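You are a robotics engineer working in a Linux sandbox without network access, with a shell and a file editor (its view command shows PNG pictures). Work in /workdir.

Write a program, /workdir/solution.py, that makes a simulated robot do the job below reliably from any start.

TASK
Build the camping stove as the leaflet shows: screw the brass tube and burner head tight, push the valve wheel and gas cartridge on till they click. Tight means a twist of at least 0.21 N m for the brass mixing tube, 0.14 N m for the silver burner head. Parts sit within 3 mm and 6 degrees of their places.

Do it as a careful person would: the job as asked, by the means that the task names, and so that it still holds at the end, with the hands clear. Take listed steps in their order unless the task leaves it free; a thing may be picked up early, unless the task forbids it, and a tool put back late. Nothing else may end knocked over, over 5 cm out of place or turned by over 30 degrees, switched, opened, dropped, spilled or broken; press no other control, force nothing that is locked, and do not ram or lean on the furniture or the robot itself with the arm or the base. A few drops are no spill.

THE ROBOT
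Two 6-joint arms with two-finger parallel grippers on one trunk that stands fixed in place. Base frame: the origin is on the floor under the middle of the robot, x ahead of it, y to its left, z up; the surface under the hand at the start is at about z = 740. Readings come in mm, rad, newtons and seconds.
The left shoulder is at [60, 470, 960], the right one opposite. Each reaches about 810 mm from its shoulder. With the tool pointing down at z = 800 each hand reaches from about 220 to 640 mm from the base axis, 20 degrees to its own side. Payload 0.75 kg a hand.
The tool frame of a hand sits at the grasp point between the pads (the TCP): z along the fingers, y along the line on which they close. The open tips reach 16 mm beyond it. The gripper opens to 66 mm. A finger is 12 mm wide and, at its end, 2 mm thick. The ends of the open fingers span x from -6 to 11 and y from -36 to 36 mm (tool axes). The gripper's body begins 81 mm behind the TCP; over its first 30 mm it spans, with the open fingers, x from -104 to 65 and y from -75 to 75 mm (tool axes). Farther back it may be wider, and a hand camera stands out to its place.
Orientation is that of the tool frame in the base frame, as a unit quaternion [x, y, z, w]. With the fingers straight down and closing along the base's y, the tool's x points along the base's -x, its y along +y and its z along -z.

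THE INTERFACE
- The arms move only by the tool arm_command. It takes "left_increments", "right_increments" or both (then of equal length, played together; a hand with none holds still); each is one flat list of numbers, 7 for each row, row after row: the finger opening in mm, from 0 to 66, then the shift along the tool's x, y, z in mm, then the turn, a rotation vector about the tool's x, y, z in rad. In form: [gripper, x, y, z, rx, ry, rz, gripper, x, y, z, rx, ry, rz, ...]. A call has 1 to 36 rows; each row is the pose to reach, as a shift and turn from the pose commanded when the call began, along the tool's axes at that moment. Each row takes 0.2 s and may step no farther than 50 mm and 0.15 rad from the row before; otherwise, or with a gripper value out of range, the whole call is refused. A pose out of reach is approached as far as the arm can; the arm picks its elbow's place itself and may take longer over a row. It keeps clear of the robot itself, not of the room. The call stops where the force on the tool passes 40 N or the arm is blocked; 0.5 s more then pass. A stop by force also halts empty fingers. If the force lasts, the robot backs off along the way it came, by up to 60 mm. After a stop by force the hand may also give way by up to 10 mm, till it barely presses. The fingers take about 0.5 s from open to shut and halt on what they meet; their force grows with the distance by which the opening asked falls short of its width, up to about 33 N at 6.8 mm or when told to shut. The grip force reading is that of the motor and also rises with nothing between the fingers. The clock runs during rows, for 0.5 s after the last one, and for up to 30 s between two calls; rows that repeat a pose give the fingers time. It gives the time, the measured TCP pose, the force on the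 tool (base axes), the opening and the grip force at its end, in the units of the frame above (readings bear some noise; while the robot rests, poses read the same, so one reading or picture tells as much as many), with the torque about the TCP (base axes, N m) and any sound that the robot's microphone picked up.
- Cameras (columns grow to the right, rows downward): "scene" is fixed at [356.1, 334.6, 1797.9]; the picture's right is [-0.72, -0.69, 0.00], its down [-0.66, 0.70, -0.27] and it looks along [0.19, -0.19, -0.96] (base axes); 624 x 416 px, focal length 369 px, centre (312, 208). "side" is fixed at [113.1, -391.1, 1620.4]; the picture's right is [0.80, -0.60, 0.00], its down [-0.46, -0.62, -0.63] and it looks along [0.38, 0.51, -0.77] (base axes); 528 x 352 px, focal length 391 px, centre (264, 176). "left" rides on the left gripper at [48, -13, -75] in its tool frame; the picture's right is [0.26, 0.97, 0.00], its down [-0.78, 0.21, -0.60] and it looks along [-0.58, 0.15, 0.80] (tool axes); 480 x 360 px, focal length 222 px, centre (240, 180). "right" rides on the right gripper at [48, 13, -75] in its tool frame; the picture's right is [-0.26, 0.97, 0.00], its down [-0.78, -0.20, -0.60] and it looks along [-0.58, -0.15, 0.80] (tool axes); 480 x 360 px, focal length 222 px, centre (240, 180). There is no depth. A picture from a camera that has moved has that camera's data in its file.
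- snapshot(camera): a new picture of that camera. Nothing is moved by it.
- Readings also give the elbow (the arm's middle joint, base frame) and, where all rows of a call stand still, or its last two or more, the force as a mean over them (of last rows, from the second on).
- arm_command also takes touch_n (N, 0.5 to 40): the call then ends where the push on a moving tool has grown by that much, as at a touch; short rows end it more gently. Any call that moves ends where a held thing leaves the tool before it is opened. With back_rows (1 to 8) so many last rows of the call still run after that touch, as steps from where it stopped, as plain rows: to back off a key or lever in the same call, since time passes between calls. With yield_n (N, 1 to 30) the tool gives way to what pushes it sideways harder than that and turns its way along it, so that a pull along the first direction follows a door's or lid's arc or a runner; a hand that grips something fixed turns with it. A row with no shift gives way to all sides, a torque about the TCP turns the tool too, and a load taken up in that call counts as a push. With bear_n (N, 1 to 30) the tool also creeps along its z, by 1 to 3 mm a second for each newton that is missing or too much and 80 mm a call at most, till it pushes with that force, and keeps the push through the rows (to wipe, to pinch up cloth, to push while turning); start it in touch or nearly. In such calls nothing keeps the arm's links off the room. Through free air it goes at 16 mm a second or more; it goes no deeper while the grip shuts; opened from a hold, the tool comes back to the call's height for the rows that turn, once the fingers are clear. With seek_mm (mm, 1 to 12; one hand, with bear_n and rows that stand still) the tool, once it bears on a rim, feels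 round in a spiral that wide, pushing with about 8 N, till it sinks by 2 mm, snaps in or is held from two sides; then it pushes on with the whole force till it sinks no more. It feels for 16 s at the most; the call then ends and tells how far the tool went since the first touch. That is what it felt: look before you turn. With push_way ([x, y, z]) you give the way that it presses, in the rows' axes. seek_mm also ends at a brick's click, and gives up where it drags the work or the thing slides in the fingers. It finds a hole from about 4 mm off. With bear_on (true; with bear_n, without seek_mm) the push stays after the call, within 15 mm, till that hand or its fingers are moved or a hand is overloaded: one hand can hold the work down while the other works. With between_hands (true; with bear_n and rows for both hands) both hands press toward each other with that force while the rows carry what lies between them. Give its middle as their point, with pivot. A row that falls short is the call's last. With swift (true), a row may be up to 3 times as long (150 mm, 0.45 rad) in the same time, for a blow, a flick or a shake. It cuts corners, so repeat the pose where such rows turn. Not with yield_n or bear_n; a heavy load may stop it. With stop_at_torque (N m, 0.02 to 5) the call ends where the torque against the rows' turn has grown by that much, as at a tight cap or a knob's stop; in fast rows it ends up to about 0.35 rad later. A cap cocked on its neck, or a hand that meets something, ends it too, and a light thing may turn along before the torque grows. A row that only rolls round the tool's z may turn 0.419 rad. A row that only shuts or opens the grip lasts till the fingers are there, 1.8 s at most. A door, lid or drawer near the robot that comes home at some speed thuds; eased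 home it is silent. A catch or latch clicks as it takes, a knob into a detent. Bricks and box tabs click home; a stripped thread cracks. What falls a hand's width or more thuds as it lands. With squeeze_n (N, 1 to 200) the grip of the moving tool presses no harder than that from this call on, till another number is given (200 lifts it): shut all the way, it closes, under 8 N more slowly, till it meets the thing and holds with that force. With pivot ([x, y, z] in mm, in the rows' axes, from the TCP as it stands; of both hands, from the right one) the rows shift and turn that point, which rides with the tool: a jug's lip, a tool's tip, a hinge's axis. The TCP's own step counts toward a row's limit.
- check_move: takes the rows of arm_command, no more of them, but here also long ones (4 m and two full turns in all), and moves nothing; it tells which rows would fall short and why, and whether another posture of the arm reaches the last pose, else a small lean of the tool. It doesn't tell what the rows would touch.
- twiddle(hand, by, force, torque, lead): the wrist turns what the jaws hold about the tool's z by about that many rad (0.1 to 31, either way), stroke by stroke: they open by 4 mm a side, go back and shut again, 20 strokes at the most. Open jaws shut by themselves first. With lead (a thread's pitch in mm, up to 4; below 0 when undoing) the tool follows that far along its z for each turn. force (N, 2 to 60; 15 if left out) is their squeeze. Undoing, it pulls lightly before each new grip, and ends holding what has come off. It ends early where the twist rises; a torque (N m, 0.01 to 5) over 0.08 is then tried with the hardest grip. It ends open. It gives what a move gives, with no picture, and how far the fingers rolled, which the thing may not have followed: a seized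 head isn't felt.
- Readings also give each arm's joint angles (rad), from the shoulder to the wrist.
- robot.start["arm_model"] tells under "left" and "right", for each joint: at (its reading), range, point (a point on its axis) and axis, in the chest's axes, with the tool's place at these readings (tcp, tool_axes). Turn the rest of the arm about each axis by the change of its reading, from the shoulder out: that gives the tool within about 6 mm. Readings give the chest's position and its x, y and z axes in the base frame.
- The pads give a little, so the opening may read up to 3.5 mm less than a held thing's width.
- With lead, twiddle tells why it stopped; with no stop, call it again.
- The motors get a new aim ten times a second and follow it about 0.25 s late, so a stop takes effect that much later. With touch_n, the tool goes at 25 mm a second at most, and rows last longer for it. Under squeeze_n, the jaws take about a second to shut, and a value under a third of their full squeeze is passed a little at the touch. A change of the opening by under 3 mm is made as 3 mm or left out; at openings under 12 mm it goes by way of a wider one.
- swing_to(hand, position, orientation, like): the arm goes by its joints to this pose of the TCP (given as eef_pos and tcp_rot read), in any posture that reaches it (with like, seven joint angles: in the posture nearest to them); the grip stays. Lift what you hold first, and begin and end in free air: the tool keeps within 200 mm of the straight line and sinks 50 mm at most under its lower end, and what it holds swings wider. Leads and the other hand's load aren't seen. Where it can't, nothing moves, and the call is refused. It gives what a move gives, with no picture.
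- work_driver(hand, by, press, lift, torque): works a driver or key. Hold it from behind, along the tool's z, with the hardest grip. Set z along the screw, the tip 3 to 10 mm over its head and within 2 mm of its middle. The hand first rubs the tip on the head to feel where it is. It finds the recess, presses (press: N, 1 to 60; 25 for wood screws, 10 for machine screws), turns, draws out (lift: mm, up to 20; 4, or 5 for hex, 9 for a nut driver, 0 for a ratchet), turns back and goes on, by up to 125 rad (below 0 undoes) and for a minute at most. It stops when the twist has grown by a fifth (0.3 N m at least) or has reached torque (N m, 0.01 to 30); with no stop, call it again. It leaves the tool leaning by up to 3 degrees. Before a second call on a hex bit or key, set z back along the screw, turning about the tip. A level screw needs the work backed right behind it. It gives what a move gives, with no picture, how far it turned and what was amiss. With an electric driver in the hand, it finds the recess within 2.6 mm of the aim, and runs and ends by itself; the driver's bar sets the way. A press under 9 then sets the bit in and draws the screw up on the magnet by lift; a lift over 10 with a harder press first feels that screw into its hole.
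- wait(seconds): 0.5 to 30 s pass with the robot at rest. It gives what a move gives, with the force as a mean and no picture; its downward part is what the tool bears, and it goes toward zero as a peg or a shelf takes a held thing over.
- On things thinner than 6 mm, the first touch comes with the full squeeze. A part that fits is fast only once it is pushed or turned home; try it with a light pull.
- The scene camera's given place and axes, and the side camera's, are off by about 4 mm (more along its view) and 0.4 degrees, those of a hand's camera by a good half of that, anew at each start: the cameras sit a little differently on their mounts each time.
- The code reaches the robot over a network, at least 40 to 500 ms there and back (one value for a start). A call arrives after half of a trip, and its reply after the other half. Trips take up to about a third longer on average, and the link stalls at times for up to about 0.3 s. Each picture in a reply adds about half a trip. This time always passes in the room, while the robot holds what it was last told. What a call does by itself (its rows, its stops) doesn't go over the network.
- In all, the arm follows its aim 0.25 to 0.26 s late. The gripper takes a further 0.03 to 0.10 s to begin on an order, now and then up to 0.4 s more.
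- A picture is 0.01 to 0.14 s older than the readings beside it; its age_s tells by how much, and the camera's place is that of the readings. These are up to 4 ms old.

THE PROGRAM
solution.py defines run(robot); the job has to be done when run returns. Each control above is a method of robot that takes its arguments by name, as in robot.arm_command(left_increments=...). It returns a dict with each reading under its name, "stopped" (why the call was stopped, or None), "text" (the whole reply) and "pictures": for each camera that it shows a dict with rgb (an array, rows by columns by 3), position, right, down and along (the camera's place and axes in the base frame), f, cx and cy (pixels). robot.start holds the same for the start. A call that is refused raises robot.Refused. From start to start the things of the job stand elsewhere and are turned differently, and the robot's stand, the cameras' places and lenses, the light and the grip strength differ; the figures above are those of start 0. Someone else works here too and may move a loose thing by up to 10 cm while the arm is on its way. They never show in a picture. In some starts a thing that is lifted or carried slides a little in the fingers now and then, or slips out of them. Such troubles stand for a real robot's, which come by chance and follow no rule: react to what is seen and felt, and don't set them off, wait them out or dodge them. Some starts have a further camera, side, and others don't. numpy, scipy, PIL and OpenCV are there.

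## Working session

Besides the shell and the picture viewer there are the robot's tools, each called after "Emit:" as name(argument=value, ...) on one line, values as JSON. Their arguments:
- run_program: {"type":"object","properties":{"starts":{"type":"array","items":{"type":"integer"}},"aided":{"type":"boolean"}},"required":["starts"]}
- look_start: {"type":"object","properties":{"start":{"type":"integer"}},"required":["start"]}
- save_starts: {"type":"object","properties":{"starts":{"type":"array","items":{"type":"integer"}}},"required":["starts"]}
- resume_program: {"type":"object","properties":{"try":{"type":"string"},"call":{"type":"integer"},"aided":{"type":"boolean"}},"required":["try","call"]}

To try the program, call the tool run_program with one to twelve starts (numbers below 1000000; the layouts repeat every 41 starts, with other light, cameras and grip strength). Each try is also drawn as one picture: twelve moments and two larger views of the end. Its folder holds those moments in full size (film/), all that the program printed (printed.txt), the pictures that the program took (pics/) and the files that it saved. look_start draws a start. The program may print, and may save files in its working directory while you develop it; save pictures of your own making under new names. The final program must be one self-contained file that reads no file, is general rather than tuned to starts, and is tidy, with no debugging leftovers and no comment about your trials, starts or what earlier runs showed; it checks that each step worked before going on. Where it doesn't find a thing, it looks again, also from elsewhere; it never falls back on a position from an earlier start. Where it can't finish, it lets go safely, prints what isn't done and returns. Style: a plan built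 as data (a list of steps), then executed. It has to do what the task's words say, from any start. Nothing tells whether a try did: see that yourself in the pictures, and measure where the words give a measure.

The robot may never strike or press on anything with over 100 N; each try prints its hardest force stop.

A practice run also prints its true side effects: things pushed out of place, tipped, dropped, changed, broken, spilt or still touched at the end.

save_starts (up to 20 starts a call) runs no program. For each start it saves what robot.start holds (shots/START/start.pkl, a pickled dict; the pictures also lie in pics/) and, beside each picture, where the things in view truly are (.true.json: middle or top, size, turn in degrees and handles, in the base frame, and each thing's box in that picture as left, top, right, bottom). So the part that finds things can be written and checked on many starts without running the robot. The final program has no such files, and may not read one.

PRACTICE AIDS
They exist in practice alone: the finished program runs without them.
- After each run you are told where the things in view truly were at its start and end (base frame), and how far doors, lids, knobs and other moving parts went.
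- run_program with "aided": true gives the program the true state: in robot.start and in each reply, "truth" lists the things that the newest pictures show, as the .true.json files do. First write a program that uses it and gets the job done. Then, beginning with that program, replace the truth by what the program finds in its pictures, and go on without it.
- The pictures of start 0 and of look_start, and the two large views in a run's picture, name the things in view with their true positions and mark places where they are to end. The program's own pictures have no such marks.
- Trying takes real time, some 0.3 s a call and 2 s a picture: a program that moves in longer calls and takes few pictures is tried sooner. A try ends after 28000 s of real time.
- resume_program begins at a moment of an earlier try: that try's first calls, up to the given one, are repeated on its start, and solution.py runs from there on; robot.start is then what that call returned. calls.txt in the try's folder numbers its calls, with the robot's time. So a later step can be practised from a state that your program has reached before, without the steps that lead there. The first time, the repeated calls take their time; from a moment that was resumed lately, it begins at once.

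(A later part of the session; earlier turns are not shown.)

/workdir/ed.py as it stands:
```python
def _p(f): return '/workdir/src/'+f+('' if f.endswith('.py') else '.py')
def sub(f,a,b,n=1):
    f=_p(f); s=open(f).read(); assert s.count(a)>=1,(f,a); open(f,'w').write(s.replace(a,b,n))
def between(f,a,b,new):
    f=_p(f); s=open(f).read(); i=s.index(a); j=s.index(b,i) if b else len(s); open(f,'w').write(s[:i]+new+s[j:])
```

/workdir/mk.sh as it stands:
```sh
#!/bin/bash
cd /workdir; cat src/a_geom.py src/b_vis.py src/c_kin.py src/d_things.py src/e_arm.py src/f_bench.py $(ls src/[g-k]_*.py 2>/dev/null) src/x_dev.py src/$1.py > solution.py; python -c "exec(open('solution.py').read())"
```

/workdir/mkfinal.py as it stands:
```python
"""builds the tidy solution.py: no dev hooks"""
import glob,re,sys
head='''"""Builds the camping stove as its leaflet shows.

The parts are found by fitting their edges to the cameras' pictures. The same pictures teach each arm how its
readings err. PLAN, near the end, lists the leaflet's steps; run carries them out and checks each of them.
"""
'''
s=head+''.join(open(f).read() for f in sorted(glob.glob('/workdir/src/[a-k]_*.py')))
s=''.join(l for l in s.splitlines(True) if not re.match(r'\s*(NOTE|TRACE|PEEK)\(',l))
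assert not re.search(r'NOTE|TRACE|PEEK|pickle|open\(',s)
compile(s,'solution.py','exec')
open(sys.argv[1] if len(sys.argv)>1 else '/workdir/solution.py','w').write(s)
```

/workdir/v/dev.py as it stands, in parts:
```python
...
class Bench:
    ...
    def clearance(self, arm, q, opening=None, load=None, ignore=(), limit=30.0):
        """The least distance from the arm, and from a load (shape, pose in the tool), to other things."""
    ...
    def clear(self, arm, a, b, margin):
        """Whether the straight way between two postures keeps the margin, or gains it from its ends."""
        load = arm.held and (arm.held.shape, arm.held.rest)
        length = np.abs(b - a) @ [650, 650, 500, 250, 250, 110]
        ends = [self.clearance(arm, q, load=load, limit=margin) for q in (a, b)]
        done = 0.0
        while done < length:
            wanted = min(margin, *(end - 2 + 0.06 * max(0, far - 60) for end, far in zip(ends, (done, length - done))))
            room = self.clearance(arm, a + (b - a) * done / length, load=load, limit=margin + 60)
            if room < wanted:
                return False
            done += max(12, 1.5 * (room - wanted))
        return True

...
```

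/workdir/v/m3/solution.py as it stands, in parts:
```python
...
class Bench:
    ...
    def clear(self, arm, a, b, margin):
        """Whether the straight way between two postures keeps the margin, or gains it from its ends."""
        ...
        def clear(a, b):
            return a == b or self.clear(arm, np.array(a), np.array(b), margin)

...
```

```bash
cd /workdir && python - <<'EOF'
from ed import *
sub('f_bench','''        ends = [self.clearance(arm, q, load=load, limit=margin) for q in (a, b)]
''','''        ends = [min(margin, self.clearance(arm, q, load=load, limit=margin + 60)) for q in (a, b)]
''')
EOF
./mk.sh e14 && cp solution.py v/dev.py && python mkfinal.py
cat > sweep.sh <<'EOF'
#!/bin/bash
# mock over many layouts with the dev build in v/dev.py
export OMP_NUM_THREADS=1
one(){ d=/workdir/v/s$1; mkdir -p $d; cd $d; ln -sf ../../shots .; cp ../dev.py solution.py; python ../../mock.py $1 > out.txt 2>&1; echo "$1: $(grep -v "doesn't click" out.txt | sort | uniq -c | tr -s ' ' | tr '\n' '|' | cut -c1-330)"; }
export -f one
printf '%s\n' "$@" | xargs -P2 -I{} bash -c 'one {}'
EOF
chmod +x sweep.sh; ./sweep.sh $(seq 0 39) > v/sweep.txt 2>&1; cat v/sweep.txt
```

```text
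Still running in the background as job /tmp/bash_jobs.1000/efa46307fbd5 (pid 16138).
```

```bash
cd /workdir && sort -n v/sweep.txt | sed -E 's/ 1 start [0-9]+//; s/robot s/t/' | cut -c1-260
```

```text
0:  1 The stove is built.| calls 454 pics 136 t 1405 cpu 69|
1:  1 The stove is built.| calls 452 pics 136 t 1396 cpu 75|
2:  1 The stove is built.| calls 442 pics 134 t 1332 cpu 81|
3:  1 The stove is built.| calls 440 pics 132 t 1338 cpu 82|
4:  1 The stove is built.| calls 430 pics 128 t 1390 cpu 65|
5:  1 The stove is built.| calls 428 pics 130 t 1348 cpu 66|
6:  1 The stove is built.| calls 438 pics 131 t 1326 cpu 66|
7:  1 The stove is built.| calls 405 pics 127 t 1303 cpu 75|
8:  1 The stove is built.| calls 438 pics 134 t 1346 cpu 70|
9:  1 The stove is built.| calls 442 pics 137 t 1339 cpu 74|
10:  1 The stove is built.| calls 394 pics 124 t 1260 cpu 62|
11:  1 The stove is built.| calls 420 pics 124 t 1332 cpu 66|
12:  1 The stove is built.| calls 409 pics 127 t 1255 cpu 67|
13:  1 The stove is built.| calls 450 pics 131 t 1418 cpu 65|
14:  1 The stove is built.| calls 409 pics 127 t 1277 cpu 73|
15:  1 The stove is built.| calls 389 pics 127 t 1151 cpu 72|
16:  1 The stove is built.| calls 399 pics 125 t 1236 cpu 67|
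17:  1 The stove is built.| calls 413 pics 130 t 1251 cpu 74|
18:  1 The stove is built.| calls 356 pics 121 t 1106 cpu 65|
19:  1 The stove is built.| calls 400 pics 125 t 1241 cpu 56|
20:  1 The stove is built.| calls 362 pics 121 t 1112 cpu 68|
21:  1 The stove is built.| calls 452 pics 132 t 1417 cpu 68|
22:  1 The stove is built.| calls 368 pics 122 t 1118 cpu 73|
23:  1 The stove is built.| calls 464 pics 135 t 1428 cpu 76|
24:  1 The stove is built.| calls 420 pics 132 t 1236 cpu 69|
25:  1 The stove is built.| calls 384 pics 129 t 1149 cpu 82|
26:  1 The stove is built.| calls 352 pics 122 t 1112 cpu 63|
27:  1 The stove is built.| calls 406 pics 125 t 1282 cpu 61|
28:  1 The stove is built.| calls 411 pics 126 t 1252 cpu 71|
29:  1 The stove is built.| calls 381 pics 123 t 1172 cpu 63|
30:  1 The stove is built.| calls 404 pics 126 t 1252 cpu 87|
31:  1 The stove is built.| calls 393 pics 124 t 1236 cpu 67|
32:  1 The stove is built.| calls 448 pics 134 t 1361 cpu 64|
33:  1 The stove is built.| calls 426 pics 134 t 1248 cpu 74|
34:  1 The stove is built.| calls 413 pics 131 t 1258 cpu 70|
35:  1 The stove is built.| calls 387 pics 125 t 1227 cpu 62|
36:  1 The stove is built.| calls 446 pics 132 t 1399 cpu 60|
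37:  1 The stove is built.| calls 367 pics 123 t 1082 cpu 59|
38:  1 The stove is built.| calls 405 pics 129 t 1262 cpu 70|
39:  1 The stove is built.| calls 424 pics 126 t 1392 cpu 54|
```

```bash
cd /workdir && python mkfinal.py && cp solution.py old/final2.py && rm -rf old/src15 && cp -r src old/src15 && python lint.py solution.py && grep -cE "NOTE|TRACE|PEEK|pickle|truth" solution.py
```

```text
0
```

Emit:
run_program(starts=[40,742,749,751,752,754,755,756,757,760,761,764], aided=false)

```text
start 40: the program ran to its end; ended at 2219 s after 844 calls; force stops 0; side effects: none; picture: runs/051_start40/film.png
truly, at the start (base frame, mm): black slotted dish middle [441.0, -376.0, 763.0], turned -71.0 degrees; steel pot arm middle [374.0, 389.0, 789.0], turned 0.0 degrees; steel pot arm middle [374.0, 339.0, 789.0], turned 0.0 degrees; steel pot arm middle [374.0, 289.0, 789.0], turned 0.0 degrees; gold wind petal middle [508.0, 424.0, 784.0], turned 0.0 degrees; gold wind petal middle [508.0, 384.0, 784.0], turned 0.0 degrees; gold wind petal middle [508.0, 344.0, 784.0], turned 0.0 degrees; gold wind petal middle [508.0, 304.0, 784.0], turned 0.0 degrees; gold wind petal middle [508.0, 264.0, 784.0], turned 0.0 degrees; gold wind petal middle [508.0, 224.0, 784.0], turned 0.0 degrees; brass mixing tube middle [554.0, 56.0, 772.0], turned -19.0 degrees; silver burner head middle [341.0, 44.0, 762.0], turned 125.0 degrees; black valve wheel middle [353.0, -127.0, 763.0], turned -118.0 degrees; blue gas cartridge middle [573.0, -133.0, 787.0], turned -180.0 degrees; orange stove body middle [458.0, 66.0, 786.0], turned -90.0 degrees; stove board middle [458.0, 40.0, 753.0], turned -90.0 degrees
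truly, at the end (base frame, mm): black slotted dish middle [458.0, 100.0, 801.0], turned 30.0 degrees; steel pot arm middle [416.0, 75.0, 831.0], turned -150.0 degrees; steel pot arm middle [458.0, 149.0, 831.0], turned 90.0 degrees; steel pot arm middle [501.0, 75.0, 831.0], turned -30.0 degrees; gold wind petal middle [489.0, 152.0, 825.0], turned -30.0 degrees; gold wind petal middle [519.0, 99.0, 825.0], turned -90.0 degrees; gold wind petal middle [428.0, 152.0, 825.0], turned 30.0 degrees; gold wind petal middle [397.0, 100.0, 825.0], turned -90.0 degrees; gold wind petal middle [427.0, 47.0, 825.0], turned -30.0 degrees; gold wind petal middle [488.0, 47.0, 825.0], turned -150.0 degrees; brass mixing tube middle [458.0, 100.0, 823.0], turned -104.0 degrees; silver burner head middle [458.0, 100.0, 838.0], turned 118.0 degrees; black valve wheel middle [458.0, 6.0, 816.0], turned -88.0 degrees; blue gas cartridge middle [456.0, -106.0, 788.0], turned 168.0 degrees; green hiking shorts middle [529.0, -643.0, 773.0], its own corners (two of the hem, then the upper outer ends) [[481.0, -633.0, 741.0], [487.0, -750.0, 741.0], [596.0, -764.0, 745.0], [622.0, -615.0, 743.0]], the middle of its top edge [550.0, -719.0, 741.0], 19% lying open
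The stove is built.

start 742: the program ran to its end; ended at 2203 s after 929 calls; force stops 0; side effects: none; picture: runs/051_start742/film.png
truly, at the start (base frame, mm): black slotted dish middle [539.0, -312.0, 763.0], turned 70.0 degrees; steel pot arm middle [474.0, 439.0, 789.0], turned 0.0 degrees; steel pot arm middle [474.0, 389.0, 789.0], turned 0.0 degrees; steel pot arm middle [474.0, 339.0, 789.0], turned 0.0 degrees; gold wind petal middle [608.0, 474.0, 784.0], turned 0.0 degrees; gold wind petal middle [608.0, 434.0, 784.0], turned 0.0 degrees; gold wind petal middle [608.0, 394.0, 784.0], turned 0.0 degrees; gold wind petal middle [608.0, 354.0, 784.0], turned 0.0 degrees; gold wind petal middle [608.0, 314.0, 784.0], turned 0.0 degrees; gold wind petal middle [608.0, 274.0, 784.0], turned 0.0 degrees; brass mixing tube middle [708.0, 136.0, 772.0], turned 81.0 degrees; silver burner head middle [491.0, -47.0, 762.0], turned 96.0 degrees; black valve wheel middle [406.0, 7.0, 763.0], turned -39.0 degrees; blue gas cartridge middle [673.0, -83.0, 787.0], turned -180.0 degrees; stove board middle [558.0, 90.0, 753.0], turned -90.0 degrees; orange stove body middle [558.0, 116.0, 786.0], turned -90.0 degrees
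truly, at the end (base frame, mm): black slotted dish middle [512.0, 137.0, 801.0], turned 35.0 degrees; steel pot arm middle [471.0, 108.0, 831.0], turned -145.0 degrees; steel pot arm middle [507.0, 186.0, 831.0], turned 95.0 degrees; steel pot arm middle [557.0, 116.0, 831.0], turned -24.0 degrees; gold wind petal middle [537.0, 192.0, 825.0], turned -24.0 degrees; gold wind petal middle [572.0, 143.0, 825.0], turned -84.0 degrees; gold wind petal middle [477.0, 186.0, 825.0], turned 35.0 degrees; gold wind petal middle [451.0, 131.0, 825.0], turned -85.0 degrees; gold wind petal middle [487.0, 81.0, 825.0], turned -24.0 degrees; gold wind petal middle [548.0, 88.0, 825.0], turned -144.0 degrees; brass mixing tube middle [512.0, 137.0, 823.0], turned 131.0 degrees; silver burner head middle [512.0, 137.0, 838.0], turned 104.0 degrees; black valve wheel middle [520.0, 43.0, 816.0], turned -21.0 degrees; blue gas cartridge middle [530.0, -68.0, 788.0], turned -175.0 degrees; green hiking shorts middle [629.0, -593.0, 773.0], its own corners (two of the hem, then the upper outer ends) [[581.0, -583.0, 741.0], [587.0, -700.0, 741.0], [696.0, -714.0, 745.0], [722.0, -565.0, 743.0]], the middle of its top edge [650.0, -669.0, 741.0], 19% lying open
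Trying again: the stove had stuck aslant in its nest.
The stove is built.

start 749: the program ran to its end; ended at 2416 s after 1007 calls; force stops 0; side effects: none; picture: runs/051_start749/film.png
truly, at the start (base frame, mm): black slotted dish middle [497.0, -391.0, 763.0], turned -117.0 degrees; steel pot arm middle [424.0, 389.0, 789.0], turned 0.0 degrees; steel pot arm middle [424.0, 339.0, 789.0], turned 0.0 degrees; steel pot arm middle [424.0, 289.0, 789.0], turned 0.0 degrees; gold wind petal middle [558.0, 424.0, 784.0], turned 0.0 degrees; gold wind petal middle [558.0, 384.0, 784.0], turned 0.0 degrees; gold wind petal middle [558.0, 344.0, 784.0], turned 0.0 degrees; gold wind petal middle [558.0, 304.0, 784.0], turned 0.0 degrees; gold wind petal middle [558.0, 264.0, 784.0], turned 0.0 degrees; gold wind petal middle [558.0, 224.0, 784.0], turned 0.0 degrees; brass mixing tube middle [546.0, -83.0, 772.0], turned -56.0 degrees; silver burner head middle [354.0, -116.0, 762.0], turned -162.0 degrees; black valve wheel middle [408.0, 41.0, 763.0], turned 89.0 degrees; blue gas cartridge middle [623.0, -133.0, 787.0], turned -180.0 degrees; orange stove body middle [508.0, 66.0, 786.0], turned -90.0 degrees; stove board middle [508.0, 40.0, 753.0], turned -90.0 degrees
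truly, at the end (base frame, mm): black slotted dish middle [465.0, 86.0, 801.0], turned 35.0 degrees; steel pot arm middle [424.0, 58.0, 831.0], turned -145.0 degrees; steel pot arm middle [460.0, 136.0, 831.0], turned 95.0 degrees; steel pot arm middle [510.0, 68.0, 831.0], turned -25.0 degrees; gold wind petal middle [490.0, 142.0, 825.0], turned -25.0 degrees; gold wind petal middle [525.0, 92.0, 825.0], turned -85.0 degrees; gold wind petal middle [429.0, 136.0, 825.0], turned -145.0 degrees; gold wind petal middle [404.0, 81.0, 825.0], turned -85.0 degrees; gold wind petal middle [439.0, 31.0, 825.0], turned -25.0 degrees; gold wind petal middle [500.0, 37.0, 825.0], turned -145.0 degrees; brass mixing tube middle [464.0, 86.0, 823.0], turned -35.0 degrees; silver burner head middle [464.0, 86.0, 838.0], turned -135.0 degrees; black valve wheel middle [472.0, -7.0, 816.0], turned 84.0 degrees; blue gas cartridge middle [483.0, -119.0, 788.0], turned 6.0 degrees; green hiking shorts middle [579.0, -643.0, 773.0], its own corners (two of the hem, then the upper outer ends) [[531.0, -633.0, 741.0], [537.0, -750.0, 741.0], [646.0, -764.0, 745.0], [672.0, -615.0, 743.0]], the middle of its top edge [600.0, -719.0, 741.0], 19% lying open
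Trying again: the petal 1 doesn't go into its seat.
The stove is built.

start 751: the program ran to its end; ended at 2543 s after 1004 calls; force stops 0; side effects: none; picture: runs/051_start751/film.png
truly, at the start (base frame, mm): black slotted dish middle [545.0, -223.0, 763.0], turned 14.0 degrees; steel pot arm middle [474.0, 489.0, 789.0], turned 0.0 degrees; steel pot arm middle [474.0, 439.0, 789.0], turned 0.0 degrees; steel pot arm middle [474.0, 389.0, 789.0], turned 0.0 degrees; gold wind petal middle [608.0, 524.0, 784.0], turned 0.0 degrees; gold wind petal middle [608.0, 484.0, 784.0], turned 0.0 degrees; gold wind petal middle [608.0, 444.0, 784.0], turned 0.0 degrees; gold wind petal middle [608.0, 404.0, 784.0], turned 0.0 degrees; gold wind petal middle [608.0, 364.0, 784.0], turned 0.0 degrees; gold wind petal middle [608.0, 324.0, 784.0], turned 0.0 degrees; brass mixing tube middle [499.0, 8.0, 772.0], turned -108.0 degrees; silver burner head middle [591.0, 41.0, 762.0], turned 178.0 degrees; black valve wheel middle [545.0, -77.0, 763.0], turned -97.0 degrees; blue gas cartridge middle [673.0, -33.0, 787.0], turned -180.0 degrees; orange stove body middle [558.0, 166.0, 786.0], turned -90.0 degrees; stove board middle [558.0, 140.0, 753.0], turned -90.0 degrees
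truly, at the end (base frame, mm): black slotted dish middle [514.0, 186.0, 801.0], turned 35.0 degrees; steel pot arm middle [473.0, 158.0, 831.0], turned -146.0 degrees; steel pot arm middle [510.0, 236.0, 831.0], turned 95.0 degrees; steel pot arm middle [559.0, 165.0, 831.0], turned -25.0 degrees; gold wind petal middle [540.0, 241.0, 825.0], turned -25.0 degrees; gold wind petal middle [575.0, 191.0, 825.0], turned -85.0 degrees; gold wind petal middle [479.0, 236.0, 825.0], turned 35.0 degrees; gold wind petal middle [453.0, 181.0, 825.0], turned -85.0 degrees; gold wind petal middle [488.0, 131.0, 825.0], turned -25.0 degrees; gold wind petal middle [549.0, 137.0, 825.0], turned 35.0 degrees; brass mixing tube middle [514.0, 187.0, 823.0], turned -81.0 degrees; silver burner head middle [514.0, 187.0, 838.0], turned -180.0 degrees; black valve wheel middle [522.0, 93.0, 816.0], turned -79.0 degrees; blue gas cartridge middle [531.0, -18.0, 788.0], turned -175.0 degrees; green hiking shorts middle [629.0, -543.0, 773.0], its own corners (two of the hem, then the upper outer ends) [[581.0, -533.0, 741.0], [587.0, -650.0, 741.0], [696.0, -664.0, 745.0], [722.0, -515.0, 743.0]], the middle of its top edge [650.0, -619.0, 741.0], 19% lying open
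Trying again: the petal 4 doesn't go into its seat.
Trying again: the petal 5 doesn't go into its seat.
The stove is built.

start 752: the program ran to its end; ended at 1163 s after 346 calls; force stops 1, the hardest at 40 N; side effects: none; picture: runs/051_start752/film.png
truly, at the start (base frame, mm): black slotted dish middle [394.0, -321.0, 763.0], turned -115.0 degrees; steel pot arm middle [423.0, 389.0, 789.0], turned 0.0 degrees; steel pot arm middle [423.0, 339.0, 789.0], turned 0.0 degrees; steel pot arm middle [423.0, 289.0, 789.0], turned 0.0 degrees; gold wind petal middle [558.0, 424.0, 784.0], turned 0.0 degrees; gold wind petal middle [558.0, 384.0, 784.0], turned 0.0 degrees; gold wind petal middle [558.0, 344.0, 784.0], turned 0.0 degrees; gold wind petal middle [558.0, 304.0, 784.0], turned 0.0 degrees; gold wind petal middle [558.0, 264.0, 784.0], turned 0.0 degrees; gold wind petal middle [558.0, 224.0, 784.0], turned 0.0 degrees; brass mixing tube middle [373.0, -32.0, 772.0], turned 50.0 degrees; silver burner head middle [354.0, -189.0, 762.0], turned -11.0 degrees; black valve wheel middle [487.0, -130.0, 763.0], turned 103.0 degrees; blue gas cartridge middle [623.0, -133.0, 787.0], turned -180.0 degrees; orange stove body middle [508.0, 67.0, 786.0], turned -90.0 degrees; stove board middle [508.0, 40.0, 753.0], turned -90.0 degrees
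truly, at the end (base frame, mm): black slotted dish middle [462.0, 87.0, 801.0], turned -85.0 degrees; steel pot arm middle [353.0, 370.0, 789.0], turned 5.0 degrees; steel pot arm middle [357.0, 320.0, 789.0], turned 5.0 degrees; steel pot arm middle [362.0, 270.0, 789.0], turned 5.0 degrees; gold wind petal middle [484.0, 414.0, 784.0], turned 5.0 degrees; gold wind petal middle [487.0, 374.0, 784.0], turned 5.0 degrees; gold wind petal middle [491.0, 334.0, 784.0], turned 5.0 degrees; gold wind petal middle [495.0, 294.0, 784.0], turned 5.0 degrees; gold wind petal middle [498.0, 254.0, 784.0], turned 5.0 degrees; gold wind petal middle [502.0, 215.0, 784.0], turned 5.0 degrees; brass mixing tube middle [340.0, -58.0, 772.0], turned 56.0 degrees; silver burner head middle [336.0, -213.0, 762.0], turned -6.0 degrees; black valve wheel middle [462.0, -143.0, 763.0], turned 109.0 degrees; blue gas cartridge middle [598.0, -134.0, 788.0], turned 5.0 degrees; green hiking shorts middle [579.0, -642.0, 773.0], its own corners (two of the hem, then the upper outer ends) [[532.0, -632.0, 741.0], [537.0, -749.0, 741.0], [646.0, -764.0, 745.0], [672.0, -615.0, 743.0]], the middle of its top edge [601.0, -719.0, 741.0], 19% lying open
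Trying again: the right hand was stopped: stopped in row 7 (right hand): the force on the tool passed its limit at 40 N (the readings are from after the stop); the commanded pose is now the measured one.
Trying again: the dish doesn't come down on the board.
Trying again: the left hand was stopped: out of reach.
Trying again: the left hand was stopped: out of reach.
Trying again: the tube isn't to be found.
Trying again: the tube isn't to be found.
Trying again: the tube isn't to be found.
Trying again: the tube isn't to be found.
Stopping: the tube isn't to be found.
Not done: tube, head, wheel, pot arm 1, pot arm 2, pot arm 3, petal 1, petal 2, petal 3, petal 4, petal 5, petal 6, cartridge.

start 754: the program ran to its end; ended at 2415 s after 1034 calls; force stops 0; side effects: none; picture: runs/051_start754/film.png
truly, at the start (base frame, mm): black slotted dish middle [346.0, -445.0, 763.0], turned 69.0 degrees; steel pot arm middle [374.0, 289.0, 789.0], turned 0.0 degrees; steel pot arm middle [374.0, 239.0, 789.0], turned 0.0 degrees; steel pot arm middle [374.0, 189.0, 789.0], turned 0.0 degrees; gold wind petal middle [508.0, 324.0, 784.0], turned 0.0 degrees; gold wind petal middle [508.0, 284.0, 784.0], turned 0.0 degrees; gold wind petal middle [508.0, 244.0, 784.0], turned 0.0 degrees; gold wind petal middle [508.0, 204.0, 784.0], turned 0.0 degrees; gold wind petal middle [508.0, 164.0, 784.0], turned 0.0 degrees; gold wind petal middle [508.0, 124.0, 784.0], turned 0.0 degrees; brass mixing tube middle [406.0, -257.0, 772.0], turned 95.0 degrees; silver burner head middle [314.0, -84.0, 762.0], turned -125.0 degrees; black valve wheel middle [304.0, -326.0, 763.0], turned -17.0 degrees; blue gas cartridge middle [573.0, -233.0, 787.0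], turned -180.0 degrees; orange stove body middle [458.0, -34.0, 786.0], turned -90.0 degrees; stove board middle [458.0, -60.0, 753.0], turned -90.0 degrees
truly, at the end (base frame, mm): black slotted dish middle [458.0, 0.0, 801.0], turned -90.0 degrees; steel pot arm middle [415.0, -24.0, 831.0], turned -150.0 degrees; steel pot arm middle [458.0, 50.0, 831.0], turned 90.0 degrees; steel pot arm middle [501.0, -25.0, 831.0], turned -30.0 degrees; gold wind petal middle [489.0, 52.0, 825.0], turned -30.0 degrees; gold wind petal middle [519.0, 0.0, 825.0], turned -90.0 degrees; gold wind petal middle [428.0, 53.0, 825.0], turned -150.0 degrees; gold wind petal middle [397.0, 0.0, 825.0], turned -90.0 degrees; gold wind petal middle [428.0, -53.0, 825.0], turned -30.0 degrees; gold wind petal middle [488.0, -53.0, 825.0], turned -150.0 degrees; brass mixing tube middle [458.0, 0.0, 823.0], turned 131.0 degrees; silver burner head middle [458.0, 0.0, 838.0], turned -180.0 degrees; black valve wheel middle [458.0, -94.0, 816.0], turned 28.0 degrees; blue gas cartridge middle [458.0, -206.0, 788.0], turned 10.0 degrees; green hiking shorts middle [529.0, -743.0, 773.0], its own corners (two of the hem, then the upper outer ends) [[481.0, -733.0, 741.0], [487.0, -850.0, 741.0], [596.0, -864.0, 745.0], [622.0, -715.0, 743.0]], the middle of its top edge [550.0, -819.0, 741.0], 19% lying open
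Trying again: the petal 3 doesn't go into its seat.
The stove is built.

start 755: the program ran to its end; ended at 2316 s after 852 calls; force stops 0; side effects: none; picture: runs/051_start755/film.png
truly, at the start (base frame, mm): black slotted dish middle [428.0, -326.0, 763.0], turned -40.0 degrees; steel pot arm middle [374.0, 439.0, 789.0], turned 0.0 degrees; steel pot arm middle [374.0, 389.0, 789.0], turned 0.0 degrees; steel pot arm middle [374.0, 339.0, 789.0], turned 0.0 degrees; gold wind petal middle [508.0, 474.0, 784.0], turned 0.0 degrees; gold wind petal middle [508.0, 434.0, 784.0], turned 0.0 degrees; gold wind petal middle [508.0, 394.0, 784.0], turned 0.0 degrees; gold wind petal middle [508.0, 354.0, 784.0], turned 0.0 degrees; gold wind petal middle [508.0, 314.0, 784.0], turned 0.0 degrees; gold wind petal middle [508.0, 274.0, 784.0], turned 0.0 degrees; brass mixing tube middle [475.0, -82.0, 772.0], turned -146.0 degrees; silver burner head middle [323.0, 101.0, 762.0], turned 143.0 degrees; black valve wheel middle [346.0, 15.0, 763.0], turned 180.0 degrees; blue gas cartridge middle [573.0, -83.0, 787.0], turned -180.0 degrees; orange stove body middle [458.0, 116.0, 786.0], turned -90.0 degrees; stove board middle [458.0, 90.0, 753.0], turned -90.0 degrees
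truly, at the end (base frame, mm): black slotted dish middle [458.0, 150.0, 801.0], turned 29.0 degrees; steel pot arm middle [414.0, 128.0, 831.0], turned -151.0 degrees; steel pot arm middle [459.0, 200.0, 831.0], turned 89.0 degrees; steel pot arm middle [502.0, 127.0, 831.0], turned -31.0 degrees; gold wind petal middle [489.0, 203.0, 825.0], turned -31.0 degrees; gold wind petal middle [519.0, 150.0, 825.0], turned -91.0 degrees; gold wind petal middle [428.0, 203.0, 825.0], turned -151.0 degrees; gold wind petal middle [398.0, 150.0, 825.0], turned -91.0 degrees; gold wind petal middle [428.0, 98.0, 825.0], turned -31.0 degrees; gold wind petal middle [489.0, 97.0, 825.0], turned -151.0 degrees; brass mixing tube middle [459.0, 150.0, 823.0], turned -120.0 degrees; silver burner head middle [459.0, 150.0, 838.0], turned 155.0 degrees; black valve wheel middle [458.0, 56.0, 816.0], turned -167.0 degrees; blue gas cartridge middle [460.0, -56.0, 788.0], turned 6.0 degrees; green hiking shorts middle [529.0, -593.0, 773.0], its own corners (two of the hem, then the upper outer ends) [[481.0, -583.0, 741.0], [487.0, -700.0, 741.0], [596.0, -714.0, 745.0], [622.0, -565.0, 743.0]], the middle of its top edge [550.0, -669.0, 741.0], 19% lying open
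Trying again: the stove had stuck aslant in its nest.
Trying again: the petal 2 doesn't go into its seat.
The stove is built.

start 756: the program ran to its end; ended at 872 s after 263 calls; force stops 0; side effects: none; picture: runs/051_start756/film.png
truly, at the start (base frame, mm): black slotted dish middle [378.0, -362.0, 763.0], turned 93.0 degrees; steel pot arm middle [323.0, 389.0, 789.0], turned 0.0 degrees; steel pot arm middle [323.0, 339.0, 789.0], turned 0.0 degrees; steel pot arm middle [323.0, 289.0, 789.0], turned 0.0 degrees; gold wind petal middle [458.0, 424.0, 784.0], turned 0.0 degrees; gold wind petal middle [458.0, 384.0, 784.0], turned 0.0 degrees; gold wind petal middle [458.0, 344.0, 784.0], turned 0.0 degrees; gold wind petal middle [458.0, 304.0, 784.0], turned 0.0 degrees; gold wind petal middle [458.0, 264.0, 784.0], turned 0.0 degrees; gold wind petal middle [458.0, 224.0, 784.0], turned 0.0 degrees; brass mixing tube middle [274.0, 95.0, 772.0], turned -3.0 degrees; silver burner head middle [388.0, -101.0, 762.0], turned 123.0 degrees; black valve wheel middle [311.0, 33.0, 763.0], turned -142.0 degrees; blue gas cartridge middle [523.0, -133.0, 787.0], turned -180.0 degrees; orange stove body middle [408.0, 67.0, 786.0], turned -90.0 degrees; stove board middle [408.0, 40.0, 753.0], turned -90.0 degrees
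truly, at the end (base frame, mm): black slotted dish middle [408.0, 99.0, 801.0], turned -90.0 degrees; steel pot arm middle [323.0, 389.0, 789.0], turned 0.0 degrees; steel pot arm middle [323.0, 339.0, 789.0], turned 0.0 degrees; steel pot arm middle [323.0, 289.0, 789.0], turned 0.0 degrees; gold wind petal middle [458.0, 424.0, 784.0], turned 0.0 degrees; gold wind petal middle [458.0, 384.0, 784.0], turned 0.0 degrees; gold wind petal middle [458.0, 344.0, 784.0], turned 0.0 degrees; gold wind petal middle [458.0, 304.0, 784.0], turned 0.0 degrees; gold wind petal middle [458.0, 264.0, 784.0], turned 0.0 degrees; gold wind petal middle [458.0, 224.0, 784.0], turned 0.0 degrees; brass mixing tube middle [274.0, 95.0, 772.0], turned -3.0 degrees; silver burner head middle [388.0, -101.0, 762.0], turned 123.0 degrees; black valve wheel middle [311.0, 33.0, 763.0], turned -142.0 degrees; blue gas cartridge middle [523.0, -133.0, 787.0], turned -179.0 degrees; green hiking shorts middle [479.0, -642.0, 773.0], its own corners (two of the hem, then the upper outer ends) [[432.0, -632.0, 741.0], [437.0, -749.0, 741.0], [546.0, -764.0, 745.0], [572.0, -615.0, 743.0]], the middle of its top edge [501.0, -719.0, 741.0], 19% lying open
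Trying again: the tube isn't to be found.
Trying again: no hand can bring the tube to its place.
Trying again: the tube isn't to be found.
Trying again: the tube isn't to be found.
Trying again: no hand can bring the tube to its place.
Trying again: no hand can bring the tube to its place.
Stopping: the tube isn't to be found.
Not done: tube, head, wheel, pot arm 1, pot arm 2, pot arm 3, petal 1, petal 2, petal 3, petal 4, petal 5, petal 6, cartridge.

start 757: the program ran to its end; ended at 2930 s after 1130 calls; force stops 0; side effects: none; picture: runs/051_start757/film.png
truly, at the start (base frame, mm): black slotted dish middle [324.0, -411.0, 763.0], turned -68.0 degrees; steel pot arm middle [374.0, 289.0, 789.0], turned 0.0 degrees; steel pot arm middle [374.0, 239.0, 789.0], turned 0.0 degrees; steel pot arm middle [374.0, 189.0, 789.0], turned 0.0 degrees; gold wind petal middle [508.0, 324.0, 784.0], turned 0.0 degrees; gold wind petal middle [508.0, 284.0, 784.0], turned 0.0 degrees; gold wind petal middle [508.0, 244.0, 784.0], turned 0.0 degrees; gold wind petal middle [508.0, 204.0, 784.0], turned 0.0 degrees; gold wind petal middle [508.0, 164.0, 784.0], turned 0.0 degrees; gold wind petal middle [508.0, 124.0, 784.0], turned 0.0 degrees; brass mixing tube middle [351.0, -112.0, 772.0], turned -78.0 degrees; silver burner head middle [369.0, -290.0, 762.0], turned 90.0 degrees; black valve wheel middle [439.0, -256.0, 763.0], turned -155.0 degrees; blue gas cartridge middle [573.0, -233.0, 787.0], turned -180.0 degrees; orange stove body middle [458.0, -34.0, 786.0], turned -90.0 degrees; stove board middle [458.0, -60.0, 753.0], turned -90.0 degrees
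truly, at the end (base frame, mm): black slotted dish middle [459.0, 0.0, 801.0], turned 150.0 degrees; steel pot arm middle [416.0, -23.0, 831.0], turned -150.0 degrees; steel pot arm middle [459.0, 50.0, 831.0], turned 90.0 degrees; steel pot arm middle [502.0, -25.0, 831.0], turned -30.0 degrees; gold wind petal middle [490.0, 52.0, 825.0], turned -30.0 degrees; gold wind petal middle [520.0, -1.0, 825.0], turned -90.0 degrees; gold wind petal middle [429.0, 53.0, 825.0], turned -150.0 degrees; gold wind petal middle [399.0, 0.0, 825.0], turned -90.0 degrees; gold wind petal middle [429.0, -53.0, 825.0], turned -30.0 degrees; gold wind petal middle [491.0, -52.0, 825.0], turned -149.0 degrees; brass mixing tube middle [459.0, 0.0, 823.0], turned -120.0 degrees; silver burner head middle [459.0, 0.0, 838.0], turned 37.0 degrees; black valve wheel middle [458.0, -94.0, 816.0], turned -110.0 degrees; blue gas cartridge middle [460.0, -206.0, 788.0], turned 5.0 degrees; green hiking shorts middle [529.0, -743.0, 773.0], its own corners (two of the hem, then the upper outer ends) [[481.0, -733.0, 741.0], [487.0, -850.0, 741.0], [596.0, -864.0, 745.0], [622.0, -715.0, 743.0]], the middle of its top edge [550.0, -819.0, 741.0], 19% lying open
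Trying again: the pot arm 3 doesn't go into its seat.
Trying again: the petal 6 doesn't go into its seat.
The stove is built.

start 760: the program ran to its end; ended at 1875 s after 817 calls; force stops 0; side effects: none; picture: runs/051_start760/film.png
truly, at the start (base frame, mm): black slotted dish middle [433.0, -395.0, 763.0], turned -60.0 degrees; steel pot arm middle [324.0, 389.0, 789.0], turned 0.0 degrees; steel pot arm middle [324.0, 339.0, 789.0], turned 0.0 degrees; steel pot arm middle [324.0, 289.0, 789.0], turned 0.0 degrees; gold wind petal middle [458.0, 424.0, 784.0], turned 0.0 degrees; gold wind petal middle [458.0, 384.0, 784.0], turned 0.0 degrees; gold wind petal middle [458.0, 344.0, 784.0], turned 0.0 degrees; gold wind petal middle [458.0, 304.0, 784.0], turned 0.0 degrees; gold wind petal middle [458.0, 264.0, 784.0], turned 0.0 degrees; gold wind petal middle [458.0, 224.0, 784.0], turned 0.0 degrees; brass mixing tube middle [314.0, -185.0, 772.0], turned 101.0 degrees; silver burner head middle [315.0, 90.0, 762.0], turned -73.0 degrees; black valve wheel middle [428.0, -78.0, 763.0], turned -97.0 degrees; blue gas cartridge middle [523.0, -133.0, 787.0], turned -180.0 degrees; orange stove body middle [408.0, 66.0, 786.0], turned -90.0 degrees; stove board middle [408.0, 40.0, 753.0], turned -90.0 degrees
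truly, at the end (base frame, mm): black slotted dish middle [408.0, 100.0, 801.0], turned 151.0 degrees; steel pot arm middle [366.0, 74.0, 831.0], turned -149.0 degrees; steel pot arm middle [407.0, 149.0, 831.0], turned 91.0 degrees; steel pot arm middle [451.0, 76.0, 831.0], turned -29.0 degrees; gold wind petal middle [437.0, 153.0, 825.0], turned -29.0 degrees; gold wind petal middle [469.0, 101.0, 825.0], turned -89.0 degrees; gold wind petal middle [377.0, 152.0, 825.0], turned -149.0 degrees; gold wind petal middle [347.0, 98.0, 825.0], turned -88.0 degrees; gold wind petal middle [379.0, 47.0, 825.0], turned -29.0 degrees; gold wind petal middle [440.0, 48.0, 825.0], turned -149.0 degrees; brass mixing tube middle [408.0, 100.0, 823.0], turned -132.0 degrees; silver burner head middle [408.0, 100.0, 838.0], turned -105.0 degrees; black valve wheel middle [408.0, 6.0, 816.0], turned -83.0 degrees; blue gas cartridge middle [408.0, -106.0, 788.0], turned 16.0 degrees; green hiking shorts middle [479.0, -643.0, 773.0], its own corners (two of the hem, then the upper outer ends) [[431.0, -633.0, 741.0], [437.0, -750.0, 741.0], [546.0, -764.0, 745.0], [572.0, -615.0, 743.0]], the middle of its top edge [500.0, -719.0, 741.0], 19% lying open
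Trying again: the stove had stuck aslant in its nest.
The stove is built.

start 761: the program ran to its end; ended at 2481 s after 991 calls; force stops 0; side effects: none; picture: runs/051_start761/film.png
truly, at the start (base frame, mm): black slotted dish middle [605.0, -282.0, 763.0], turned -47.0 degrees; steel pot arm middle [474.0, 489.0, 789.0], turned 0.0 degrees; steel pot arm middle [474.0, 439.0, 789.0], turned 0.0 degrees; steel pot arm middle [474.0, 389.0, 789.0], turned 0.0 degrees; gold wind petal middle [608.0, 524.0, 784.0], turned 0.0 degrees; gold wind petal middle [608.0, 484.0, 784.0], turned 0.0 degrees; gold wind petal middle [608.0, 444.0, 784.0], turned 0.0 degrees; gold wind petal middle [608.0, 404.0, 784.0], turned 0.0 degrees; gold wind petal middle [608.0, 364.0, 784.0], turned 0.0 degrees; gold wind petal middle [608.0, 324.0, 784.0], turned 0.0 degrees; brass mixing tube middle [398.0, 70.0, 772.0], turned 178.0 degrees; silver burner head middle [491.0, -72.0, 762.0], turned 100.0 degrees; black valve wheel middle [506.0, -19.0, 763.0], turned -101.0 degrees; blue gas cartridge middle [673.0, -33.0, 787.0], turned -180.0 degrees; orange stove body middle [558.0, 166.0, 786.0], turned -90.0 degrees; stove board middle [558.0, 140.0, 753.0], turned -90.0 degrees
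truly, at the end (base frame, mm): black slotted dish middle [512.0, 191.0, 801.0], turned 35.0 degrees; steel pot arm middle [471.0, 163.0, 831.0], turned -145.0 degrees; steel pot arm middle [508.0, 240.0, 831.0], turned 95.0 degrees; steel pot arm middle [556.0, 170.0, 831.0], turned -25.0 degrees; gold wind petal middle [538.0, 246.0, 825.0], turned -25.0 degrees; gold wind petal middle [572.0, 196.0, 825.0], turned -85.0 degrees; gold wind petal middle [477.0, 241.0, 825.0], turned 35.0 degrees; gold wind petal middle [451.0, 186.0, 825.0], turned -85.0 degrees; gold wind petal middle [486.0, 136.0, 825.0], turned -25.0 degrees; gold wind petal middle [546.0, 141.0, 825.0], turned 35.0 degrees; brass mixing tube middle [512.0, 191.0, 823.0], turned -172.0 degrees; silver burner head middle [512.0, 191.0, 838.0], turned 121.0 degrees; black valve wheel middle [520.0, 97.0, 816.0], turned -118.0 degrees; blue gas cartridge middle [529.0, -15.0, 788.0], turned -176.0 degrees; green hiking shorts middle [629.0, -543.0, 773.0], its own corners (two of the hem, then the upper outer ends) [[581.0, -533.0, 741.0], [587.0, -650.0, 741.0], [696.0, -664.0, 745.0], [722.0, -515.0, 743.0]], the middle of its top edge [650.0, -619.0, 741.0], 19% lying open
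Trying again: the stove had stuck aslant in its nest.
The stove is built.

start 764: the program ran to its end; ended at 1857 s after 818 calls; force stops 0; side effects: none; picture: runs/051_start764/film.png
truly, at the start (base frame, mm): black slotted dish middle [506.0, -251.0, 763.0], turned 172.0 degrees; steel pot arm middle [374.0, 489.0, 789.0], turned 0.0 degrees; steel pot arm middle [374.0, 439.0, 789.0], turned 0.0 degrees; steel pot arm middle [374.0, 389.0, 789.0], turned 0.0 degrees; gold wind petal middle [508.0, 524.0, 784.0], turned 0.0 degrees; gold wind petal middle [508.0, 484.0, 784.0], turned 0.0 degrees; gold wind petal middle [508.0, 444.0, 784.0], turned 0.0 degrees; gold wind petal middle [508.0, 404.0, 784.0], turned 0.0 degrees; gold wind petal middle [508.0, 364.0, 784.0], turned 0.0 degrees; gold wind petal middle [508.0, 324.0, 784.0], turned 0.0 degrees; brass mixing tube middle [303.0, -60.0, 772.0], turned 128.0 degrees; silver burner head middle [490.0, 8.0, 762.0], turned -63.0 degrees; black valve wheel middle [334.0, -129.0, 763.0], turned 21.0 degrees; blue gas cartridge middle [573.0, -33.0, 787.0], turned -180.0 degrees; orange stove body middle [458.0, 166.0, 786.0], turned -90.0 degrees; stove board middle [458.0, 140.0, 753.0], turned -90.0 degrees
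truly, at the end (base frame, mm): black slotted dish middle [459.0, 200.0, 801.0], turned -90.0 degrees; steel pot arm middle [416.0, 175.0, 831.0], turned -149.0 degrees; steel pot arm middle [459.0, 249.0, 831.0], turned 91.0 degrees; steel pot arm middle [502.0, 175.0, 831.0], turned -30.0 degrees; gold wind petal middle [489.0, 253.0, 825.0], turned -30.0 degrees; gold wind petal middle [520.0, 200.0, 825.0], turned -90.0 degrees; gold wind petal middle [428.0, 252.0, 825.0], turned 30.0 degrees; gold wind petal middle [398.0, 200.0, 825.0], turned -90.0 degrees; gold wind petal middle [428.0, 147.0, 825.0], turned -30.0 degrees; gold wind petal middle [489.0, 147.0, 825.0], turned 30.0 degrees; brass mixing tube middle [459.0, 200.0, 823.0], turned 148.0 degrees; silver burner head middle [459.0, 200.0, 838.0], turned -49.0 degrees; black valve wheel middle [458.0, 106.0, 816.0], turned 52.0 degrees; blue gas cartridge middle [458.0, -5.0, 788.0], turned 180.0 degrees; green hiking shorts middle [529.0, -543.0, 773.0], its own corners (two of the hem, then the upper outer ends) [[481.0, -533.0, 741.0], [487.0, -650.0, 741.0], [596.0, -664.0, 745.0], [622.0, -515.0, 743.0]], the middle of its top edge [550.0, -619.0, 741.0], 19% lying open; orange stove body middle [459.0, 167.0, 787.0], turned -90.0 degrees
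Trying again: the stove had stuck aslant in its nest.
The stove is built.
```

View /workdir/runs/051_start756/film.png

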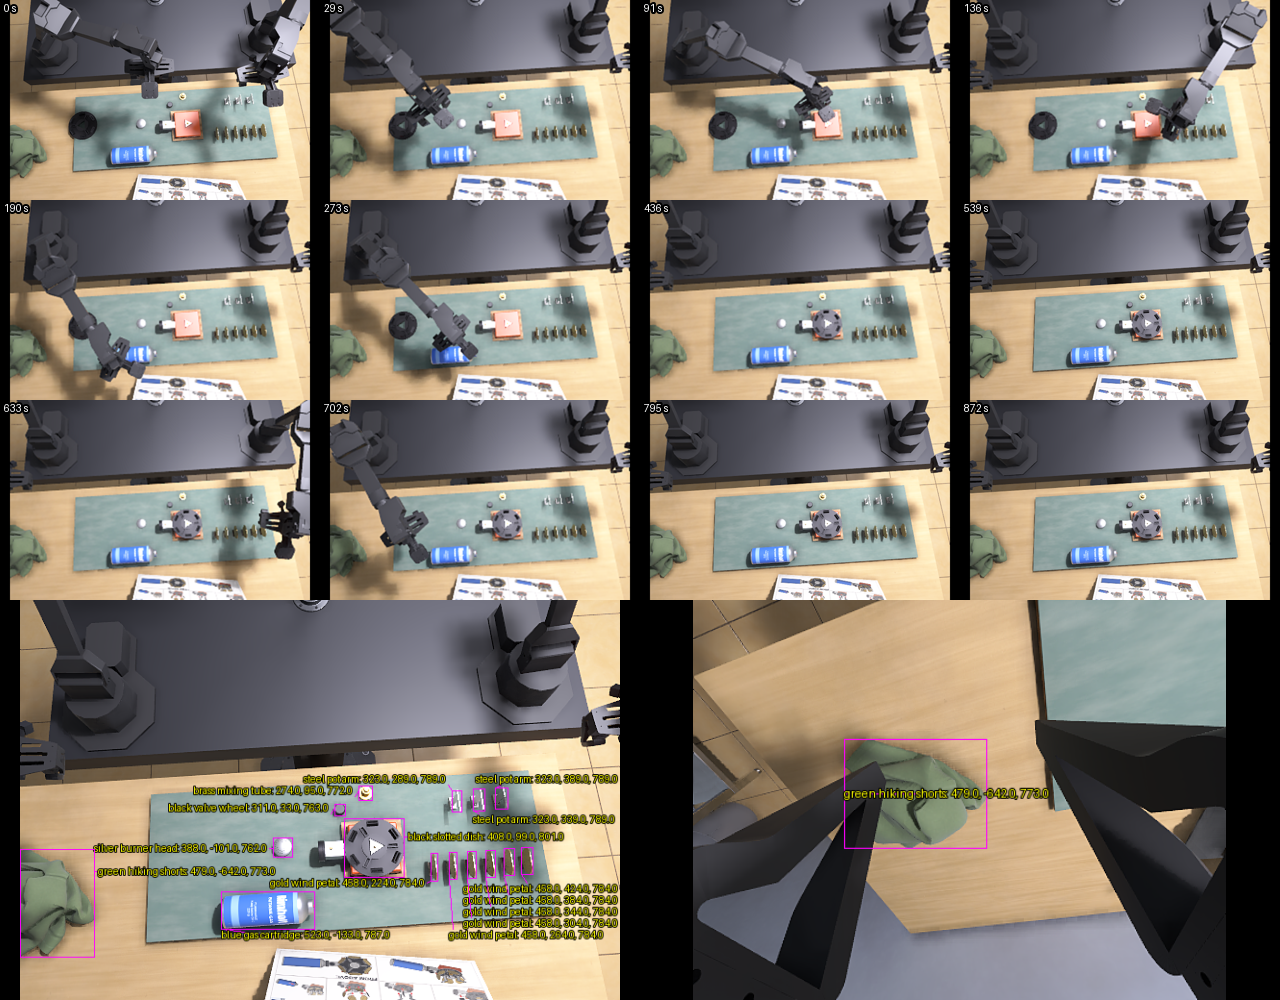

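```bash
cd /workdir; ls runs/051_start756 runs/051_start756/pics | head -150 | tr '\n' ' '; echo; cat runs/051_start756/calls.txt | awk '{print}' | cut -c1-70 | sed -n 1,12p; cat mont.py | head -30
```

```text
runs/051_start756: calls.txt film film.png pics printed.txt solution.py  runs/051_start756/pics: 000_left.json 000_left.png 000_right.json 000_right.png 000_scene.json 000_scene.png 000_side.json 000_side.png 009_scene.json 009_scene.png 010_scene.json 010_scene.png 011_side.json 011_side.png 015_right.json 015_right.png 020_right.json 020_right.png 028_right.json 028_right.png 031_right.json 031_right.png 033_right.json 033_right.png 037_right.json 037_right.png 040_right.json 040_right.png 047_left.json 047_left.png 049_left.json 049_left.png 052_left.json 052_left.png 054_left.json 054_left.png 057_left.json 057_left.png 061_left.json 061_left.png 063_left.json 063_left.png 067_scene.json 067_scene.png 068_side.json 068_side.png 072_right.json 072_right.png 076_scene.json 076_scene.png 077_side.json 077_side.png 081_right.json 081_right.png 083_right.json 083_right.png 085_right.json 085_right.png 089_right.json 089_right.png 093_right.json 093_right.png 100_left.json 100_left.png 104_left.json 104_left.png 107_scene.json 107_scene.png 108_side.json 108_side.png 114_right.json 114_right.png 119_scene.json 119_scene.png 120_side.json 120_side.png 127_left.json 127_left.png 133_scene.json 133_scene.png 134_side.json 134_side.png 136_right.json 136_right.png 138_right.json 138_right.png 140_right.json 140_right.png 142_right.json 142_right.png 149_right.json 149_right.png 153_right.json 153_right.png 161_right.json 161_right.png 165_scene.json 165_scene.png 166_side.json 166_side.png 169_right.json 169_right.png 173_scene.json 173_scene.png 174_side.json 174_side.png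 177_right.json 177_right.png 179_right.json 179_right.png 181_right.json 181_right.png 185_right.json 185_right.png 188_right.json 188_right.png 195_left.json 195_left.png 198_left.json 198_left.png 200_scene.json 200_scene.png 201_side.json 201_side.png 204_right.json 204_right.png 207_scene.json 207_scene.png 208_side.json 208_side.png 209_scene.json 209_scene.png 210_side.json 210_side.png 213_right.json 213_right.png 216_right.json 216_right.png 220_right.json 220_right.png 226_left.json 
1 5.2 s arm_command
2 6.0 s swing_to
3 12.6 s arm_command
4 17.2 s arm_command
5 18.0 s swing_to
6 18.0 s snapshot
7 20.1 s snapshot
8 20.7 s snapshot
9 28.5 s arm_command
10 31.9 s arm_command
11 32.0 s snapshot
12 39.3 s arm_command
import sys
from PIL import Image, ImageDraw
def mont(files,out,cols=3,scale=1.0,rot=0,crop=None):
    ims=[]
    for f in files:
        im=Image.open(f).convert('RGB')
        if crop: im=im.crop(crop)
        if rot: im=im.rotate(rot,expand=True)
        im=im.resize((int(im.width*scale),int(im.height*scale)),Image.LANCZOS)
        ImageDraw.Draw(im).text((3,3),f.split('/')[-1],fill=(255,0,255))
        ims.append(im)
    w=max(i.width for i in ims);h=max(i.height for i in ims)
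    W=Image.new('RGB',(w*min(cols,len(ims)),h*((len(ims)+cols-1)//cols)))
    for i,im in enumerate(ims): W.paste(im,((i%cols)*w,(i//cols)*h))
    W.save(out)
if __name__=='__main__':
    import argparse
    a=argparse.ArgumentParser();a.add_argument('f',nargs='+');a.add_argument('-o',default='v/a.png');a.add_argument('-c',type=int,default=3);a.add_argument('-s',type=float,default=1);a.add_argument('-r',type=int,default=0);a.add_argument('--crop',type=int,nargs=4)
    a=a.parse_args();mont(a.f,a.o,a.c,a.s,a.r,a.crop)
```

```bash
cd /workdir && P=runs/051_start756/pics; python mont.py $P/067_scene.png $P/068_side.png $P/072_right.png $P/081_right.png $P/083_right.png $P/085_right.png $P/089_right.png $P/093_right.png $P/100_left.png -c 3 -s 0.85 -o v/a.png; P=runs/051_start752/pics; ls $P/*.png | sed 's/.*\///' | tr '\n' ' '; grep -n "" runs/051_start752/calls.txt | grep -v "arm_command$\|snapshot$" | head; cat t15.py | head -40
```

```text
000_left.png 000_right.png 000_scene.png 000_side.png 010_scene.png 011_scene.png 012_side.png 017_right.png 023_right.png 035_right.png 041_right.png 046_right.png 052_right.png 054_right.png 061_left.png 063_left.png 066_left.png 068_left.png 071_left.png 077_left.png 081_left.png 084_left.png 087_left.png 090_scene.png 092_scene.png 094_scene.png 096_scene.png 098_scene.png 100_scene.png 102_scene.png 104_scene.png 106_scene.png 108_scene.png 110_scene.png 112_scene.png 114_scene.png 116_scene.png 118_scene.png 121_scene.png 125_scene.png 126_side.png 132_scene.png 133_side.png 136_right.png 140_scene.png 141_side.png 145_right.png 149_scene.png 150_side.png 152_right.png 154_right.png 157_right.png 159_right.png 167_right.png 174_right.png 185_right.png 190_right.png 200_right.png 212_right.png 223_right.png 236_right.png 241_scene.png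 242_side.png 247_scene.png 248_side.png 253_scene.png 254_side.png 257_left.png 260_scene.png 261_side.png 264_left.png 271_right.png 274_right.png 283_left.png 286_left.png 290_scene.png 291_side.png 292_scene.png 293_side.png 297_right.png 300_right.png 309_left.png 312_left.png 316_scene.png 317_side.png 318_scene.png 319_side.png 323_right.png 326_right.png 335_left.png 338_left.png 341_scene.png 342_side.png 343_scene.png 344_side.png 348_right.png 351_right.png 360_left.png 363_left.png 366_scene.png 367_side.png 368_scene.png 369_side.png 373_right.png 376_right.png 385_left.png 388_left.png 3:3 9.4 s swing_to
6:6 21.6 s swing_to
"""finder on the saved starts"""
exec(open('dv.py').read())
def NOTE(*a): LAST[:]=a
LAST=[]
class Rob:
    def __init__(s,n):
        s.start=pickle.load(open(f'shots/{n}/start.pkl','rb')); T=json.load(open(f'shots/{n}/pics/000_scene.true.json'))['things']
        names={t['name'] for t in T}
        s.T=T+[t for t in json.load(open(f'shots/{n}/pics/000_side.true.json'))['things'] if t['name'] not in names]
    def snapshot(s,camera): return s.start
if __name__=='__main__':
  for n in map(int,sys.argv[1:]):
    R=Rob(n); B=Bench(R); F=Finder(B); t0=time.time(); F.find_board(); t1=time.time()
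    T={t['name'].split()[-1]:t for t in R.T}; c=T['board']['centre']; true=shift(c[0],c[1]+60,755)
    views=[F.overview(k) for k in F.fixed]; out=[]
    for k in('dish','tube','head','wheel','cartridge'):
        th=B.things[k]; t=put(inv(true),T[k]['centre'])
        r=[]
        for vs in([views[0]],views):
            sp=F.spots(th,vs); d=[np.linalg.norm((p-t)[:2]) for p in sp]; hit=[i for i,x in enumerate(d) if x<(40 if k=='cartridge' else 15)]
            vis=any(not F.arms(p).hides(np.zeros(3),put(inv(cam),t+ring(LOOKS[th.shape][0],6)),0).any() for p,cam in vs)
            r.append('hid' if not vis and hit[:1]!=[0] else f'MISS' if not hit else f'{d[0]:.0f}' if hit[0]==0 else f'#{hit[0]}')
        if sp and k!='cartridge': th.lay(None,FIRM,pose(sp[0]))
        out.append(f"{k[:2]} {'/'.join(r)} "+' '.join(f'{v[2]:.1f}' for v in LAST[2:5]))
    print(n,np.round(gap(true,B.left.board)[[0,1,2,5]]*[1,1,1,57],1),' | '.join(out),f'{t1-t0:.1f} {time.time()-t1:.1f}',flush=True)
```

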